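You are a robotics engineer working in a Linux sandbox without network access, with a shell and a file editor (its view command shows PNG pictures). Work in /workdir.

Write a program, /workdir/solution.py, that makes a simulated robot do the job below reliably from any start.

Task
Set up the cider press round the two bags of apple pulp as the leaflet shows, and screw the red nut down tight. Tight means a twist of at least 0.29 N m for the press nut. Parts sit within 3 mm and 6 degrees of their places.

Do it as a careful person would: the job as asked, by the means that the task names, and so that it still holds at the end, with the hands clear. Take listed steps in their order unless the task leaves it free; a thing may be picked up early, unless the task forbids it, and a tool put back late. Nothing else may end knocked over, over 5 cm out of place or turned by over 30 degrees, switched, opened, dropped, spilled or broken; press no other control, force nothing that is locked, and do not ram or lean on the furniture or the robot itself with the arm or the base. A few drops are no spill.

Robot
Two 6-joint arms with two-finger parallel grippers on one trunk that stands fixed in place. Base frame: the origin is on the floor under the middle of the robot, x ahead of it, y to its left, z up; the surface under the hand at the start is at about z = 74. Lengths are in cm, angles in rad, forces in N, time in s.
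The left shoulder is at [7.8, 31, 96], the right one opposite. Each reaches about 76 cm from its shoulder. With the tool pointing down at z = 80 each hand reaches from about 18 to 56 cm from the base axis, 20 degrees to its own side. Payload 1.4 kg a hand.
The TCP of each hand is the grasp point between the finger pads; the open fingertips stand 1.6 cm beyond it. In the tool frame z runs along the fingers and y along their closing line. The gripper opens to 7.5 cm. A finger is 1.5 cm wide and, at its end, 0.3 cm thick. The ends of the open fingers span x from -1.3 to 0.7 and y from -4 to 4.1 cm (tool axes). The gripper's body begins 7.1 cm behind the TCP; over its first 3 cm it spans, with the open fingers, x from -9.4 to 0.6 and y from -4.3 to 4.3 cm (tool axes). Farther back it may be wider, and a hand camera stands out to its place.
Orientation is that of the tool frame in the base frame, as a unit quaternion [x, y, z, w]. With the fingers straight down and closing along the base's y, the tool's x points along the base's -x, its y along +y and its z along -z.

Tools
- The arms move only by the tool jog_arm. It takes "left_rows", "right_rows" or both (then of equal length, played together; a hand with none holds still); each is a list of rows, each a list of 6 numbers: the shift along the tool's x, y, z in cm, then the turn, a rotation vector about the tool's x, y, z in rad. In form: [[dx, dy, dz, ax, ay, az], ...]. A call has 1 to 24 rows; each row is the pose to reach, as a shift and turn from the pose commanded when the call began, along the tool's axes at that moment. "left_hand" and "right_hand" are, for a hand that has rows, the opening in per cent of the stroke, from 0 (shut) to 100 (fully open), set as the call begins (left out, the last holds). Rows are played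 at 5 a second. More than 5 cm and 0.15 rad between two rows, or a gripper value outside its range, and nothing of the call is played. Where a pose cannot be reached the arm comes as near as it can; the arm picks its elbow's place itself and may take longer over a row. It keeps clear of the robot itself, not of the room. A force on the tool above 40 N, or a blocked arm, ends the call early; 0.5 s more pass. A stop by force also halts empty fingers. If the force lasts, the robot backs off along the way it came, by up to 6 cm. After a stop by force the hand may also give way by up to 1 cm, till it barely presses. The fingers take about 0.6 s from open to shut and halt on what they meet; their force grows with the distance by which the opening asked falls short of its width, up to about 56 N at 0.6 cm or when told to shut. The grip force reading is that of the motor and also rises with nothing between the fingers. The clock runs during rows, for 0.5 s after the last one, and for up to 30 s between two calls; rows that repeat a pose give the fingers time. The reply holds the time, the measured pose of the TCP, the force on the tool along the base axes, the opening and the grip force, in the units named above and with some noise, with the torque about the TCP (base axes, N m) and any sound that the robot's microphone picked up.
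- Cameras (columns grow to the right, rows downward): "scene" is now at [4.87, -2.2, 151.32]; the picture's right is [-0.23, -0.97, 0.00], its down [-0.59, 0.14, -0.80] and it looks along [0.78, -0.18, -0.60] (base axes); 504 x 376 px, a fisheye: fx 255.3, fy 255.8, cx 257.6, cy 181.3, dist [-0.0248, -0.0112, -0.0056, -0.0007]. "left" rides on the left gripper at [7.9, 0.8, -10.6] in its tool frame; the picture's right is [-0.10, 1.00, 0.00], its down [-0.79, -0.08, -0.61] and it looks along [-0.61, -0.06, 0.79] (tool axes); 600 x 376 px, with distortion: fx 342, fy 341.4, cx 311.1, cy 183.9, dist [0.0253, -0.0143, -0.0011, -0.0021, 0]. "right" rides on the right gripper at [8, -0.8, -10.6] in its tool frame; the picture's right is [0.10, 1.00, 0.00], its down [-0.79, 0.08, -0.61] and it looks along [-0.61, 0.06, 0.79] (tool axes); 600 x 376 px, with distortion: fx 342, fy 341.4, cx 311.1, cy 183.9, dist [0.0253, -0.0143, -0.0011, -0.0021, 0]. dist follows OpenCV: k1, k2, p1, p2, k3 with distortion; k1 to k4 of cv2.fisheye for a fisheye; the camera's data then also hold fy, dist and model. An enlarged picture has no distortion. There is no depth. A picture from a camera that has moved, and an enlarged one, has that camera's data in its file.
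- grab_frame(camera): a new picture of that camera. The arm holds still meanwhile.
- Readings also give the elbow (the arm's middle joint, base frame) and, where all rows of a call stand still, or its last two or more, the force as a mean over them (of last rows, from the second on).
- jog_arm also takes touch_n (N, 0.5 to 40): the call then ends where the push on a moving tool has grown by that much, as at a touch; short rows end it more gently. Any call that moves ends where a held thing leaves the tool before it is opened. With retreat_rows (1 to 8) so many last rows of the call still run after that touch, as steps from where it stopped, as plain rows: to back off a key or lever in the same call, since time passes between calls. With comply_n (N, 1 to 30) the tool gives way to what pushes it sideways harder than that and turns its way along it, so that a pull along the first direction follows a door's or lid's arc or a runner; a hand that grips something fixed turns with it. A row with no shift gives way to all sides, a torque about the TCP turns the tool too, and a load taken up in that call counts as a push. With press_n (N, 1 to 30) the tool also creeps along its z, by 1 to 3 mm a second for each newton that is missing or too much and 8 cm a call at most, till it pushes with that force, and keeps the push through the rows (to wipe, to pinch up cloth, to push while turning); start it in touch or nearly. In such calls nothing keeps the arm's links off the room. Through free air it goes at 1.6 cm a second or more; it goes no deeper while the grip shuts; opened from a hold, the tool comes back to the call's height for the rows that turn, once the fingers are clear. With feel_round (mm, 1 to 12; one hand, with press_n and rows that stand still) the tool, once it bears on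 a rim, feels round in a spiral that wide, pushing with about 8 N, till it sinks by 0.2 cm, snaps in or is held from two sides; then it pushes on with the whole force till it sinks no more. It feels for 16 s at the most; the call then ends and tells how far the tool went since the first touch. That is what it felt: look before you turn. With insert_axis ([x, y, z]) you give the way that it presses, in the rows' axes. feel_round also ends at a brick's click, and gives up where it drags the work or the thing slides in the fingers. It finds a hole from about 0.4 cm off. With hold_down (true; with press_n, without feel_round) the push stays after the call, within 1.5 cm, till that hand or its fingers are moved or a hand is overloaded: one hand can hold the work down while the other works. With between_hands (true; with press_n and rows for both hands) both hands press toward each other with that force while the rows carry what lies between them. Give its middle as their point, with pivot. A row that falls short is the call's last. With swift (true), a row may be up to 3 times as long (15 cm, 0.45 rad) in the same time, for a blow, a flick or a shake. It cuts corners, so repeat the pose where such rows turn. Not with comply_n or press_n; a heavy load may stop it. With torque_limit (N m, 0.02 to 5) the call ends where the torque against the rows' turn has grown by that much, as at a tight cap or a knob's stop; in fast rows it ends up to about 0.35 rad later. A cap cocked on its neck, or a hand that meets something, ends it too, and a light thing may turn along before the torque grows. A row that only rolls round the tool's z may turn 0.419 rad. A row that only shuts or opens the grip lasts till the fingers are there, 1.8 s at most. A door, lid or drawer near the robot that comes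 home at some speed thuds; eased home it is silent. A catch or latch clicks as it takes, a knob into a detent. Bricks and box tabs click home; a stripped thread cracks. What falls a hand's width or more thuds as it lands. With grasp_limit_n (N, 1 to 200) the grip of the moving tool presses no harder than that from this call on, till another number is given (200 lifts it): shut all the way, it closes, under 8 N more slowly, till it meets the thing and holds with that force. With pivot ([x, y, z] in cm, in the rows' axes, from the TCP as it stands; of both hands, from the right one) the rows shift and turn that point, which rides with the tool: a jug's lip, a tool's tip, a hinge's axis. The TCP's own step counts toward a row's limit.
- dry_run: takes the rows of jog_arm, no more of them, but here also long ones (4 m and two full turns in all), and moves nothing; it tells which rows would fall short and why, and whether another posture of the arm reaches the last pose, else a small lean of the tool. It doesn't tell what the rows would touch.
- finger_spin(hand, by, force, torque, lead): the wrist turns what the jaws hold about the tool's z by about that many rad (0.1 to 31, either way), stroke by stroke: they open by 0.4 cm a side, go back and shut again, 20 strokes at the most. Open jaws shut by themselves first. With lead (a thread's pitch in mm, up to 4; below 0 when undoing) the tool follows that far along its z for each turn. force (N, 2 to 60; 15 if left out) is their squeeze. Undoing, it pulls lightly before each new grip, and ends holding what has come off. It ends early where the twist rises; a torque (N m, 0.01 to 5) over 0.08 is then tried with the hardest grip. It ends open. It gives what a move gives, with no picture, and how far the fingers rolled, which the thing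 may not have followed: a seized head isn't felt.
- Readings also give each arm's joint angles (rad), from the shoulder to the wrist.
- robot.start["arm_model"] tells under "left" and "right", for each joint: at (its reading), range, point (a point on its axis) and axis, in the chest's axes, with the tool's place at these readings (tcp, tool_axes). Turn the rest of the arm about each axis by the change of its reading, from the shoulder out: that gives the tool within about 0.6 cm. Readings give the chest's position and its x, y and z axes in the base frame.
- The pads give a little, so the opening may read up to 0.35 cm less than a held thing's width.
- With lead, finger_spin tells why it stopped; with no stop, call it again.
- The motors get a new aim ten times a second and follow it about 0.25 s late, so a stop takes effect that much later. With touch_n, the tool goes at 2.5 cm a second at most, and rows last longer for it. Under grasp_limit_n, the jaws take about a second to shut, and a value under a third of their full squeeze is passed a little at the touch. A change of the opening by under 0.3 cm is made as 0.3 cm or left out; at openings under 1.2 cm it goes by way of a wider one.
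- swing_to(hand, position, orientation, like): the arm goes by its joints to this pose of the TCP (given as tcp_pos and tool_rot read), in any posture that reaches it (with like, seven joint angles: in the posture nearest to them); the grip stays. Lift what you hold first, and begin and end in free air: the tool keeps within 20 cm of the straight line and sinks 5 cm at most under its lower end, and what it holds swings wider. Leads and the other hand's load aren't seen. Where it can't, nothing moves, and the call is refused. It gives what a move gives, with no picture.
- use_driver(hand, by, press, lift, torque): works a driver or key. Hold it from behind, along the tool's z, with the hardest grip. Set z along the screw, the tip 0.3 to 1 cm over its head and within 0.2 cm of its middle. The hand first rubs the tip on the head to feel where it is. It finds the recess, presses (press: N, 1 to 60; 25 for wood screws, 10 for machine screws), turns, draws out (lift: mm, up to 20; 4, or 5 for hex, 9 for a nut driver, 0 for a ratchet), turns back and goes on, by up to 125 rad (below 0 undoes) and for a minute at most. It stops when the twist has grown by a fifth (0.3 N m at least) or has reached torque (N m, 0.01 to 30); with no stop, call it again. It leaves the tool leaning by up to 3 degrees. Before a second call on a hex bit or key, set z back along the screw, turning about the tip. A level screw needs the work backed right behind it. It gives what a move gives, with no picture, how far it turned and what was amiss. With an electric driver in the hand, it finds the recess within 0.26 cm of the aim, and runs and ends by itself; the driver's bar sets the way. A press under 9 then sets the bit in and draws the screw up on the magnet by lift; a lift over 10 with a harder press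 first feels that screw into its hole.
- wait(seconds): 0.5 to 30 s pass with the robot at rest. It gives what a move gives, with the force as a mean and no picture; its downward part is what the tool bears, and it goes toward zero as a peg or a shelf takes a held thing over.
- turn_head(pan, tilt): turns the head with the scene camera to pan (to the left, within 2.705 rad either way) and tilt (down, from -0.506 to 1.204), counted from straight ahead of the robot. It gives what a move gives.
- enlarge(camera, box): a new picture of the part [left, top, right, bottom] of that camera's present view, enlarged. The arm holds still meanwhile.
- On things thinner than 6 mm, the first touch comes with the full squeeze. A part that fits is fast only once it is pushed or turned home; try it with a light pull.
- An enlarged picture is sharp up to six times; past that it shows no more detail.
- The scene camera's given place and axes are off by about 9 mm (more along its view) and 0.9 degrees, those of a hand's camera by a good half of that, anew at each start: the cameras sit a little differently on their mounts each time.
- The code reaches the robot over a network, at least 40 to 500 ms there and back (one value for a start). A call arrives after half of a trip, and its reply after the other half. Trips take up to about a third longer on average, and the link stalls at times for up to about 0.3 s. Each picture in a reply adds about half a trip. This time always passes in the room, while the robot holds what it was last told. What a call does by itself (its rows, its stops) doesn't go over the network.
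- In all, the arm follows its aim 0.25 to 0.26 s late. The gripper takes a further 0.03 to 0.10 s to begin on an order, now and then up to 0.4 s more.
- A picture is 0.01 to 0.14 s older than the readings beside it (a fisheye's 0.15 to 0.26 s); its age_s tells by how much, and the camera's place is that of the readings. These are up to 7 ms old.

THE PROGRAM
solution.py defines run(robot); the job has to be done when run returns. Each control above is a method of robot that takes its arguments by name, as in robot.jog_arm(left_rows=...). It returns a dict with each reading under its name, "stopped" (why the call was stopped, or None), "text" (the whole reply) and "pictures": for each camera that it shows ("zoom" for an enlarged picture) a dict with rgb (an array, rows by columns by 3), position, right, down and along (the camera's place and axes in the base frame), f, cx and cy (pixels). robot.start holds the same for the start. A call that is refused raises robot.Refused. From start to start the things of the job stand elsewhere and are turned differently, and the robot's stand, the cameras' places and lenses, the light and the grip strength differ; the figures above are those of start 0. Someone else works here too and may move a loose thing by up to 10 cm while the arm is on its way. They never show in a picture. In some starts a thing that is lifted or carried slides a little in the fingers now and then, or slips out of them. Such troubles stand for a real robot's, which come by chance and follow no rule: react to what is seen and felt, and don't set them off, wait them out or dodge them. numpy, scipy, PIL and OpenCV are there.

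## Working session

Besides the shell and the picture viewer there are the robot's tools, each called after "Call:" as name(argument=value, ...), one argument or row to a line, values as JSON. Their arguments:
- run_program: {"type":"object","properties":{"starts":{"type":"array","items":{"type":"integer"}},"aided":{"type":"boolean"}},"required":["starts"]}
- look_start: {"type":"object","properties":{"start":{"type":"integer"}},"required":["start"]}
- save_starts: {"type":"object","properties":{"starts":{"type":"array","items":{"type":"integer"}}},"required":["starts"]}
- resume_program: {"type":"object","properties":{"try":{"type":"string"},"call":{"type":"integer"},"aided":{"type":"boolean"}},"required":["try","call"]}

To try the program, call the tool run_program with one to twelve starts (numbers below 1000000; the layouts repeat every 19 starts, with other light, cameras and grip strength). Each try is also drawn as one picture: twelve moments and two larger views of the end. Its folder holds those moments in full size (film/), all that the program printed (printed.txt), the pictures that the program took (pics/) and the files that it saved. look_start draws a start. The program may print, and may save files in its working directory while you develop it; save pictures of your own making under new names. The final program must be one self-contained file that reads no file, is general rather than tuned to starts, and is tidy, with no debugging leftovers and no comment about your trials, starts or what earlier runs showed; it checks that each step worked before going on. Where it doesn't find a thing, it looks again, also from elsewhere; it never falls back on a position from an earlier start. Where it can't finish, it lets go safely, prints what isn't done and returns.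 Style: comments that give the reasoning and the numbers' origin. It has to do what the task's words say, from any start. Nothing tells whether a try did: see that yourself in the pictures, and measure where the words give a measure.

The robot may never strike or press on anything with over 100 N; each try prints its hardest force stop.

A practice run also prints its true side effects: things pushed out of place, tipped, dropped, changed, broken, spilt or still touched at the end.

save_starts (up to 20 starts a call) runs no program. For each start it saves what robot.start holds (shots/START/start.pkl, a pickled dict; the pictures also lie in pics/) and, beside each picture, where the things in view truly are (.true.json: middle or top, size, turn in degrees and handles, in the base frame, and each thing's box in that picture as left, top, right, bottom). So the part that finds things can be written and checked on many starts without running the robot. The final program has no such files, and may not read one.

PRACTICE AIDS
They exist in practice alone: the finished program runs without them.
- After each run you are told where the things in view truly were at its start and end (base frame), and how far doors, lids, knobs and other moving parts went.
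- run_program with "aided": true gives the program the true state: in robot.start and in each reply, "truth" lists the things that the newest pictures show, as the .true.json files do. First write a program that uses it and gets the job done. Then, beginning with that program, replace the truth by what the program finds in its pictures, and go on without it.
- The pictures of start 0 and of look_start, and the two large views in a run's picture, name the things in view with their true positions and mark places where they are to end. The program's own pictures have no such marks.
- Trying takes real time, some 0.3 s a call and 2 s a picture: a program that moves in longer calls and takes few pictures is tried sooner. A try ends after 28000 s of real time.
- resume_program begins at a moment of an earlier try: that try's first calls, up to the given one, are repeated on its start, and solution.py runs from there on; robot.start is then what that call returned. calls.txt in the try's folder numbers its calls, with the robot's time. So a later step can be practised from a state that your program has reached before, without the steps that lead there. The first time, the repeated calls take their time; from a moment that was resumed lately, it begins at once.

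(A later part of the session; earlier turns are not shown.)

```bash
cd /workdir; cat src/f_plan.py src/i_job.py
```

```text
# --------------------------------------------------------------------------
# Planning: which hand takes a part how, and by which way it goes
# --------------------------------------------------------------------------

FAR = 3.0       # clearances beyond this are all as good
GAPE = 1.5      # by how much the fingers open wider than what they are to take
LET_GO = 0.7    # and than what they let go of, at the least
LEVEL = 0.15    # the fingers point down at least this much (the sine), or the hand would lie on the table
AWKWARD = 10    # the cost from which a plan leaves hardly any room for errors
RANDOM = np.random.default_rng(0)   # one stream for all plans, so that a second try goes another way
# The plate on which the arms stand juts out over the table.
BASE_PLATE = Shape().box((-20, -40, 70), (14.3, 40, 85), edges=None).finish(120)


def clearance(arm, T, width, bodies, load=None, shy=()):
    """For each tool pose, the least gap between the bodies and the arm with its load.

    shy: bodies that are less well known or topple at a touch; narrow gaps to them count as half as wide.
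    """
    balls = gripper_balls(arm.side, np.broadcast_to(width, len(T)))
    carried = apply(T @ load.T, load.kind.points) if load else np.zeros((len(T), 0, 3))
    elbow, forearm, wrist, motor = np.moveaxis(arm_points(arm.side, inverse(arm.side, T)), 1, 0)
    links = np.stack([wrist, motor] + [forearm + k * (elbow - forearm) for k in (0, 0.15, 0.3, 0.5)], 1)
    points = np.concatenate([apply(T, balls[..., :3]), carried, links], 1).reshape(-1, 3)
    radii = np.tile(np.r_[balls[0, :, 3], np.zeros(carried.shape[1]), np.full(6, 4.5)], len(T))
    # Only the fingertips may come close to the table, as trays have rims and holders.
    gaps = points[:, 2] - radii - TABLE - np.where(radii > 0.45, 1.6, 0)
    for body in bodies + [Node(arm.errors.base(arm.errors.state), shape=BASE_PLATE)]:
        corners = apply(body.world, body.shape.corners)
        for group, radius in ((radii <= 1, 1), (radii > 1, 4.5)):
            near = in_box(points, corners.min(0) - FAR - radius, corners.max(0) + FAR + radius)
            near = near[group[near]]
            found = body.shape.distance(apply(inv(body.world), points[near]), FAR + radius)
            found -= radii[near]
            gaps[near] = np.minimum(gaps[near], found - (body in shy) * (found / 2).clip(0, 0.8))
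    # The camera on its stalk can also meet the arm's own forearm.
    camera = T[:, :3] @ np.r_[CAMERA_MIDDLE * [1, arm.side, 1], 1]
    own = np.linalg.norm(links[:, 2:] - camera[:, None], axis=-1).min(1) - 7.5
    return np.minimum(np.minimum(gaps.reshape(len(T), -1).min(1), 3 * own), FAR)


def backed_off(T, distance, askew=False):
    """The tool drawn back, half along its fingers and half upward; from a skewed grip, along its fingers alone."""
    return pose(T[..., :3, :3], T[..., :3, 3] + distance * unit(EZ * (not askew) - T[..., :3, 2]))


def raised(T, height):
    return shift(z=height) @ T


def stand_off(kind):
    """How far back the fingertips are well clear of a part that they are to take."""
    return 5.5 if kind in (BAG, STAVE) else 4.5


class Grips:
    """Ways in which one arm may hold a part: the tool's poses on it, the widths, and what each costs so far.

    askew: whether the fingers close askew on it.
    """

    def __init__(self, arm, T, widths, costs, askew=False):
        good = np.flatnonzero(np.isfinite(costs))
        good = good[np.argsort(costs[good])]
        self.arm, self.T, self.widths, self.costs, self.askew = arm, T[good], widths[good], costs[good], askew

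    def plus(self, costs):
        return Grips(self.arm, self.T, self.widths, self.costs + costs, self.askew)

    def only(self, index):
        return Grips(self.arm, self.T[index], self.widths[index], self.costs[index], self.askew)

    def few(self, count=14):
        """The cheapest of each attitude."""
        attitudes = np.rint(self.T[:, :3, 1:3].reshape(-1, 6) * 8) + 0.0
        return self.only(np.sort(np.unique(attitudes, axis=0, return_index=True)[1])[:count])

    @property
    def cost(self):
        return self.costs.min(initial=np.inf)


def all_grips(arm, kind):
    return Grips(arm, kind.grips, kind.widths, kind.costs)


def present_grip(arm):
    return Grips(arm, inv(arm.held.T)[None], np.array([arm.width]), np.zeros(1))


def strain(arm, ways, widths):
    """The cost of ways (lists of tool poses) for the joints: they like room, and a tool that hangs down."""
    room = arm.leeway(ways, np.reshape(widths, (-1, 1))).min(1)
    lean = np.degrees(np.arccos(-ways[:, 0, 2, 2].clip(-1, 1)))
    cost = 6 * np.maximum(0.3 - room, 0) + 200 * np.maximum(0.05 - room, 0) + (lean / 45) ** 2
    for T in arm.shunned:
        distance, angle = gap(T, ways[:, 0])
        cost += 4 * np.exp(-(distance / 3) ** 2 - (angle / 0.4) ** 2)
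    return np.where(room > 0, cost, np.inf)


def blinded(arm, T, bodies):
    """For each tool pose, whether a stave or the hoop stands between the hand's camera and the pads."""
    line = apply(T, np.linspace(arm.camera.T[:3, 3], PAD, 15)[:-2]).reshape(-1, 3)
    gaps = [body.shape.distance(apply(inv(body.world), line), 0.5) for body in bodies if body.kind in (STAVE, HOOP)]
    return np.reshape(gaps, (-1, len(T), 13)).min((0, 2), initial=0.5) < 0.2


def rate(arm, ways, widths, bodies, graze=0.0, target=None):
    """The cost of each way with the gaps that it leaves; infinite where it can't be gone."""
    cost = strain(arm, ways, widths) if len(ways) else np.zeros(0)
    shy = [body for body in bodies if body.kind is STAVE and body.parent is None and body is not target]
    reached = np.flatnonzero(np.isfinite(cost))
    for first in range(0, len(reached), 200):       # in lots, to spare the memory
        lot = reached[first:first + 200]
        free = clearance(arm, ways[lot].reshape(-1, 4, 4), widths[lot].repeat(ways.shape[1]), bodies, shy=shy)
        free = free.reshape(len(lot), -1).min(1)
        cost[lot] += np.where(free + graze > (-0.3 if arm.held else -0.1),
                              3 * np.maximum(0.8 - free, 0) + 30 * np.maximum(0.1 - graze - free, 0), np.inf)
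        cost[lot] += 0.4 * AWKWARD * blinded(arm, ways[lot, 0], [body for body in bodies if body is not target])
    return cost


def pick_costs(grips, thing, bodies):
    """The cost of taking a thing where it lies, by each of the grips."""
    T = thing.world @ grips.T
    cost, down = np.full(len(T), np.inf), T[:, 2, 2] < -LEVEL
    if down.any():
        ways = [backed_off(T[down], k * stand_off(thing.kind), grips.askew) for k in (0, 0.25, 0.6, 1)]
        ways += [raised(T[down], 3)] * (not grips.askew)    # a skewed grip leaves by the way it came
        openings = np.minimum(grips.widths[down] + GAPE, STROKE)
        cost[down] = rate(grips.arm, np.stack(ways, 1), openings, bodies, target=thing)
    return cost


def pad_share(kind, square, widths, moves):
    """How much of the worse pad meets its face of the part, when it is moved from where it lies square on it."""
    spots = apply(moves, PAD_SPOTS - PAD)
    closing = moves[:, None, :3, 1] / moves[:, None, 1, 1:2]
    met = [apply(square, spots + closing * (side * widths[:, None, None] / 2 - spots[..., 1:2])) for side in (-1, 1)]
    touching = (kind.shape.distance(np.reshape(met, (-1, 3)), 0.2) < 0.05).reshape(2, len(moves), -1)
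    # The very tips count little: they alone would only flick a rounded edge away.
    return np.average(touching, 2, np.where(PAD_SPOTS[:, 2] > 1, 0.3, 1)).min(0)


def skewed_grips(arm, thing, bodies):
    """Fingers that close askew turn the part, or hold it by two edges; that serves where nothing else reaches.

    Such grips are bred from the square ones: round by round, the best are changed at random, by less and less.
    """
    kind = thing.kind
    k = np.flatnonzero((thing.world @ kind.grips)[:, 2, 2] < -0.02)
    rows = np.zeros((len(k), 6))
    for scale in (1, 0.7, 0.5, 0.35, 0.25, 0.15, 0.1):
        parents = RANDOM.integers(len(k), size=2500)
        k, rows = k[parents], rows[parents] + scale * RANDOM.normal(size=(2500, 6)) * [0.5, 0, 0.5, 0.35, 0.1, 0.35]
        square, moves = kind.grips[k] @ shift(*PAD), from_row(rows)
        skews, shares = np.arccos(moves[:, 1, 1].clip(0.3, 1)), pad_share(kind, square, kind.widths[k], moves)
        grips, widths = square @ moves @ shift(*-PAD), kind.widths[k] / np.cos(skews) + np.tan(skews) - 0.3
        costs, T = 6 * skews ** 2 + 0.6 / (shares + 0.02), thing.world @ grips
        openings = np.minimum(widths + GAPE, STROKE)
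        margins = np.min([15 * arm.leeway(backed_off(T, back, True), openings) for back in (0, 2, stand_off(kind))]
                         + [20 * (-LEVEL - T[:, 2, 2]) + 0.5], 0)
        hopeful = np.argsort(costs + 8 * np.maximum(0.8 - margins, 0))[:700]    # clearances take long to work out
        margins = np.minimum(margins[hopeful], 0.5 + clearance(arm, T[hopeful], openings[hopeful], bodies))
        best = hopeful[np.argsort(costs[hopeful] + 8 * np.maximum(0.8 - margins, 0))[:100]]
        k, rows = k[best], rows[best]
    # Beyond some 45 degrees, the part would squirt out.
    grips = Grips(arm, grips[best], widths[best], np.where((shares > 0.04) & (skews < 0.85), costs, np.inf)[best], True)
    return grips.plus(pick_costs(grips, thing, bodies))


def way_to(place, T):
    """The tool's poses on the way into a place and out again; T is its pose in the place's frame."""
    way_in = [place.world @ shift(*offset) @ T for offset in place.way_in]
    seated = place.world @ shift(z=place.drop) @ T
    halves = [(a + b) / 2 for a, b in zip(way_in, way_in[1:] + [seated])]
    way_out = [backed_off(seated, k * stand_off(place.kind), place.topples) for k in (0.4, 1)]
    return np.stack([seated] + way_in + halves + way_out, -3)


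def put_costs(grips, place, bodies):
    """The cost of setting a part into a place, for each of the turns that will do and each grip."""
    T = place.turns[:, None] @ grips.T
    down = (place.world @ T)[..., 2, 2] < -LEVEL
    costs = np.full(down.shape, np.inf)
    if down.any():
        # A round part has the same few poses over and over; each is rated once.
        widths = np.broadcast_to(grips.widths, down.shape)[down]
        _, first, same = np.unique(np.c_[T[down].reshape(-1, 16), widths].round(3) + 0.0, axis=0,
                                   return_index=True, return_inverse=True)
        costs[down] = rate(grips.arm, way_to(place, T[down][first]), widths[first] + LET_GO, bodies,
                           place.graze)[same.ravel()] + 0.8 * AWKWARD * (widths > place.widest)
    return costs


def resting_place(bench, thing, holds, onward=None):
    """A bare spot to which one of the holds can bring a thing, and from which an onward grip can take it.

    Returns the cost, that hold and the place.
    """
    kind, ground = thing.kind, bench.ground()
    best = best_spot(bench, thing, ground.spots(thing, *kind.rests[0]), holds, onward)
    if best[0] < 2 * AWKWARD or not (holds[0].arm.held or 0.5 < tilt_of(thing.world) < np.pi - 0.5):
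        return best
    # What can't be stood up is set down in another way, from which it can be; or so tilted that it topples upright.
    righted = np.array([rest for rest, _ in kind.rests[:1] + kind.perches])[:, None, None] @ kind.alike[:, None]
    righting = onward and [grips.plus(np.where((righted @ grips.T)[..., 2, 2].min((0, 1)) < -0.42, 0, np.inf))
                           for grips in (all_grips(arm, kind) for arm in bench.arms)]
    for k, (rest, period) in enumerate(kind.rests[1:] + kind.perches, 1):
        topple = inv(rest) @ kind.rests[0][0] if k >= len(kind.rests) else None
        # Laid down as it lies now, it gains nothing but room round it; so that comes last.
        same = onward and topple is None and (thing.world[2, :3] @ kind.alike[:, :3, :3] @ rest[2, :3]).max() > 0.7
        extra = 1.5 * AWKWARD if same else 0.5 * AWKWARD
        cost, hold, place = best_spot(bench, thing, ground.spots(thing, rest, period), holds, righting, topple)
        if cost + extra < best[0]:
            best = cost + extra, hold, place
    return best


def best_spot(bench, thing, spots, holds, onward, topple=None):
    """Spots are first ranked by the joints' strain alone, which is quick. topple: how the thing moves when let go."""
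    kind, bodies = thing.kind, bench.obstacles(thing)
    spots = spots[RANDOM.permutation(len(spots))[:900]]
    after = spots if topple is None else spots @ topple
    turns = kind.alike[::1 + len(kind.alike) // 7]

    def from_above(options, poses):
        downs = [(poses[:1, None, None] @ turns[:, None] @ grips.T)[..., 2, 2] < -LEVEL for grips in options]
        return [grips.only(np.flatnonzero(down.any((0, 1)))).few() for grips, down in zip(options, downs)]

    def rough(options, poses):
        best = np.full(len(poses), np.inf)
        for grips in options:
            T = (turns[:, None] @ grips.T).reshape(-1, 4, 4)
            for grip, width, cost in zip(T, *np.tile([grips.widths, grips.costs], len(turns))):
                if (poses[0] @ grip)[2, 2] < -LEVEL:
                    ways = np.stack([poses @ grip, raised(poses @ grip, 4)], 1)
                    best = np.minimum(best, cost + strain(grips.arm, ways, width + GAPE))
        return best

    holds, onward = from_above(holds, spots), from_above(onward or [], after)
    # A spot hard by other things would leave no room for the hand.
    points = apply(spots, kind.points[::4])
    room = np.min([body.shape.distance(apply(inv(body.world), points.reshape(-1, 3)), 6.0) for body in bodies],
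                  axis=0).reshape(points.shape[:2]).min(1)
    estimates = rough(holds, spots) + np.where(room > 1, 0.4 * (6 - room), np.inf)
    if onward:
        estimates += rough(onward, after)
    best = np.inf, None, None
    for count, k in enumerate(np.argsort(estimates)[:120]):
        if not np.isfinite(estimates[k]) or (count > 15 and best[0] < estimates[k] + 3):
            break
        # A hand that holds a thing so tilted is too low to keep its margin to the table, so it lets go higher up.
        place = Place(kind, spots[k], np.outer((2.6, 0.9), spots[k][2, :3]),
                      drop=0.0 if topple is None else 0.8, topples=topple is not None)
        hold = min((grips.plus(put_costs(grips, place, bodies).min(0)) for grips in holds), key=lambda g: g.cost)
        cost = hold.cost + 0.4 * (6 - room[k])
        if onward and cost < best[0]:
            cost += min(grips.plus(pick_costs(grips, Node(after[k] @ turn, kind=kind), bodies)).cost
                        for grips in onward for turn in turns)
        if cost < best[0]:
            best = cost, hold, place
    return best


def plan(bench, place, things):
    """How to get one of the things into a place, or nearer to that: the cost, the thing, its grips, and its goal."""
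    bodies = bench.obstacles()
    held = [arm for arm in bench.arms if arm.held]
    choices = [all_grips(arm, place.kind) for arm in bench.arms]
    staying = bench.obstacles(*things) if len(things) == 1 else bodies
    onward = [grips.plus(put_costs(grips, place, staying).min(0)) for grips in choices]
    if held:
        grips = present_grip(held[0])
        direct = [(held[0].held, grips.plus(put_costs(grips, place, bodies).min(0)))]
    else:
        direct = [(thing, grips.plus(pick_costs(grips, thing, bodies)))
                  for thing in things for grips in onward]
    thing, grips = min(direct, key=lambda option: option[1].cost)
    best = grips.cost, thing, grips, place
    if best[0] < AWKWARD:
        return best
    # If one hand can't do it in one go, or only barely, the part is set down on the way and taken anew.
    holds = {thing: [present_grip(held[0])] if held else
             [grips.plus(pick_costs(grips, thing, bodies)) for grips in choices] for thing in things}
    for thing in sorted(holds, key=lambda thing: min(grips.cost for grips in holds[thing]))[:2]:
        if any(len(grips.T) for grips in holds[thing]):
            cost, grips, spot = resting_place(bench, thing, holds[thing], onward)
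            if cost + 1 < best[0]:
                best = cost + 1, thing, grips, spot
    # Where it goes from a skewed grip is planned once it is seen how it hangs in the fingers.
    cramped = [thing for thing in things if best[0] == np.inf or min(grips.cost for grips in holds[thing]) > AWKWARD]
    for thing, arm in itertools.product(cramped if not held and best[0] > 2 * AWKWARD else [], bench.arms):
        grips = skewed_grips(arm, thing, bodies)
        if grips.cost + 2 * AWKWARD < best[0]:
            best = grips.cost + 2 * AWKWARD, thing, grips, None
    return best


def way_up(arm, q, width, bodies):
    """Joint angles that lead straight up from these until the hand and its load are in the clear."""
    heights = np.arange(0, 12.1, 1.0)
    T = np.array([raised(arm.errors.true_pose(q), height) for height in heights])
    path, room = arm.errors.joints_for(T), clearance(arm, T, width, bodies, arm.held)
    barred = room < min(room[0] - 0.1, 0.4)
    barred |= slack(arm.side, path, width) < min(slack(arm.side, q, width) - 0.01, 0.05)
    merit = np.where(np.cumsum(barred) > 0, -np.inf, np.minimum(room, 2.2) - 0.07 * heights)
    return np.r_[[q], path[1:merit.argmax() + 1]]


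def find_path(arm, start, goal, width, bodies):
    """Joint angles that lead from start to goal: a tree grows from each, over random poses, until they meet."""
    end_poses = arm.errors.true_pose(np.array([start, goal]))
    end_room = clearance(arm, end_poses, width, bodies, arm.held)
    least_slack = min(slack(arm.side, np.array([start, goal]), width).min() - 0.01, 0.05)

    def free(q):
        # Fast moves stray by a centimetre, hence the margin; less will do near the slow ends.
        T = arm.errors.true_pose(q)
        distance, angle = gap(T[:, None], end_poses)
        needed = (end_room - 0.15 + 0.15 * (distance + 8 * angle)).min(1).clip(max=margin)
        return (clearance(arm, T, width, bodies, arm.held) > needed) & (slack(arm.side, q, width) > least_slack)

    def length(a, b):
        return np.linalg.norm((a - b) * [40, 40, 30, 18, 18, 10], axis=-1)     # each joint's usual lever

    def passable(a, b):
        count = int(length(a, b) / 1.3) + 2
        q = a + np.outer(np.arange(1, count) / count, b - a)
        return free(q[(count - 2) % 6 // 2::6]).all() and free(q).all()

    def shortened(route):
        if len(route) < 3:
            return route
        last = next(k for k in range(len(route) - 1, 0, -1) if k == 1 or passable(route[0], route[k]))
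        return route[:1] + shortened(route[last:])

    for margin, count in ((1.8, 80), (1.2, 250), (0.6, 500)):
        if passable(start, goal):
            return np.array([goal])
        T = arm.errors.true_pose(start + np.outer(RANDOM.uniform(-0.3, 1.3, count).clip(0, 1), goal - start))
        widening = np.linspace(0.1, 2 / margin, count)
        wander = RANDOM.normal(size=(count, 6)) * np.outer(widening, [6, 6, 3, 0.2, 0.2, 0.3])
        wander[:, 2] += RANDOM.uniform(0, 13, count)
        T = pose(rot(wander[:, 3:]) @ T[:, :3, :3], T[:, :3, 3] + wander[:, :3])
        upward = np.array([raised(end, height) for height in (3, 6, 9, 12) for end in end_poses])
        nodes = arm.errors.joints_for(np.r_[upward, T])
        nodes = nodes[slack(arm.side, nodes, width) > 0.05]
        trees = [[start]], [[goal]]     # each holds the routes from its root
        for node in nodes[free(nodes)] if len(nodes) else []:
            joined = []
            for tree in trees:
                nearest = sorted(tree, key=lambda route: length(route[-1], node))[:2]
                route = next((route for route in nearest if passable(route[-1], node)), None)
                if route:
                    tree.append(route + [node])
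                    joined.append(route)
            if len(joined) == 2:
                return np.array(shortened(joined[0] + [node] + joined[1][::-1])[1:])
    raise Trouble(f"no free way for the {arm.name} arm")


# --------------------------------------------------------------------------
# The job
# --------------------------------------------------------------------------

TRIES = 5       # for each part


class Job:
    """Works through the leaflet. After any trouble it takes stock and goes on from what it then sees."""

    def __init__(self, robot):
        self.bench = Bench(robot)
        self.steps = leaflet_steps(self.bench.pan)
        self.tight, self.draws = False, 0

    def do(self):
        self.persist(self.prepare)
        for step in self.steps:
            for _ in range(7):      # letting go shifts a part by about 1 mm at random, so it may take some rounds
                # The far places come first, as the hand has to reach over the near ones.
                for place in sorted(step, key=lambda place: -place.world[0, 3]):
                    self.persist(self.fill, place)
                if step[0].led or self.persist(self.review, step):
                    break
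        self.persist(self.tighten)

    def review(self, step):
        """Whether a step's parts still sit well: one may have nudged another, or slid as the pan was drawn."""
        while self.draw():
            pass
        self.bench.review([place.thing for place in step if place.thing.parent])
        return all(place.filled(0.17) for place in step)    # with 0.1 for the error of sight, that is within 0.3 cm

    def draw(self):
        """Draws the pan nearer if it stands too far off; tells whether it tried."""
        needed = self.draws < 3 and way_to_draw(self.bench) > 1.5
        if needed:
            self.draws += 1
            draw_pan_near(self.bench)
        return needed

    def persist(self, action, *arguments):
        """Does an action; after a setback, takes stock and tries again."""
        for tries_left in range(TRIES - 1, -1, -1):
            try:
                if tries_left < TRIES - 1:
                    self.recover()
                return action(*arguments)
            except self.bench.setbacks as trouble:
                print(f"Trouble: {trouble}")
                if not tries_left:
                    raise

    def recover(self):
        """Finds out what the hands still hold, and where everything is now."""
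        bench = self.bench
        for arm in bench.arms:
            if arm.intent is not None:
                arm.shunned.append(arm.intent)
            arm.intent = None
            if arm.held and arm.width < arm.held.kind.widths.min() - 0.6:
                bench.phantoms.append(arm.held.world)
                bench.forget(arm.held)      # it has slipped out; the survey looks for it
                arm.held = None
            elif arm.held and arm.held.quality <= 0:
                set_down(bench, arm)
        bench.survey()
        if all(arm.calibrated for arm in bench.arms):
            bench.hunt()

    def prepare(self):
        """Finds the parts and learns the arms' errors."""
        bench = self.bench
        if bench.fence is None:
            bench.survey()
        for arm in bench.arms:
            if not arm.calibrated:
                bench.calibrate(arm)
        bench.hunt()    # a part that isn't known would be run into

    def fill(self, place):
        """Gets a part into a place, by way of a resting place if need be, and puts it right if it sits off."""
        bench = self.bench
        for _ in range(14):
            if place.filled():
                return
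            held = [arm.held for arm in bench.arms if arm.held]
            astray = [place.thing] if place.thing and place.thing.parent is bench.pan else []
            things = held or astray or bench.loose(place.kind)
            if not things:
                raise Trouble(f"a {place.kind.name} is missing")
            cost, thing, grips, goal = plan(bench, place, things)
            # A far pan leaves room before it to pass the bags from hand to hand; all else needs it near.
            if not held and (place.kind is not BAG or cost > AWKWARD) and self.draw():
                continue
            if place.filled(0.3) and (goal is not place or cost > AWKWARD):
                place.leeway = 0.3      # that is within what the task allows, and not worth a risky move
                return
            if not np.isfinite(cost):
                if held:
                    thing.quality = 0.0     # it is set down wherever it can be, and sought anew
                raise Trouble(f"no hand can bring a {place.kind.name} to its place")
            if thing.quality < SURE and bench.changed:
                bench.survey()      # with fewer things in the way, a doubtful one shows better
                continue
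            if not held:
                if not approach(bench, thing, grips):
                    continue
                nearly = goal is place and not place.led and place.error(thing)[0] < NEARLY - 0.3
                pick(bench, thing, grips, place.drop if nearly else 3.0)
                if grips.askew:
                    check_hold(bench, grips.arm, askew=True)
                    continue
            put(bench, grips.arm, goal)
            place.leeway += 0.02 * bool(astray)     # what won't sit better after a few tries has to do
        raise Trouble(f"the {place.kind.name} doesn't get into its place")

    def tighten(self):
        """Turns the nut, stroke by stroke, until it holds against the twist from a fresh grip."""
        (washer,), (place,) = self.steps[-2:]
        self.fill(place)
        nut = place.thing
        for _ in range(40):     # the way down takes up to some 20 strokes of half a turn or less
            angle, resisted = turn_nut(self.bench, nut)
            if resisted and angle < 0.3:
                # It sets out 1.4 cm over the washer, and heights are known to about 0.3 cm.
                if apply(nut.T, NUT.points)[:, 2].min() - apply(washer.T, WASHER.points)[:, 2].max() > 0.7:
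                    raise Trouble("the nut jams before it is down")
                self.tight = True
                return
        raise Trouble("the nut doesn't get tight")

    def leave(self):
        """Empties the hands and takes them out of the way."""
        for arm in self.bench.arms:
            if arm.held:
                set_down(self.bench, arm)
        for arm in self.bench.arms:
            self.bench.park(arm)

    def undone(self):
        """What is left to do, in words."""
        kinds = [place.kind.name for step in self.steps for place in step if not place.filled(0.3)]
        return [f"{kinds.count(name)} x {name} not in place" for name in dict.fromkeys(kinds)] \
            + ["the nut isn't tight"] * (not self.tight)


def run(robot):
    job = Job(robot)
    try:
        job.do()
    except job.bench.setbacks as trouble:
        print(f"Giving up: {trouble}")
    for _ in range(3):      # done or not, the hands have to end empty and clear
        try:
            job.leave()
            break
        except job.bench.setbacks as trouble:
            print(f"Trouble: {trouble}")
    if job.undone():
        print("Not done: " + "; ".join(job.undone()))
    else:
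        print(f"The press is set up, and the nut holds against a twist of {TIGHT} N m.")
```

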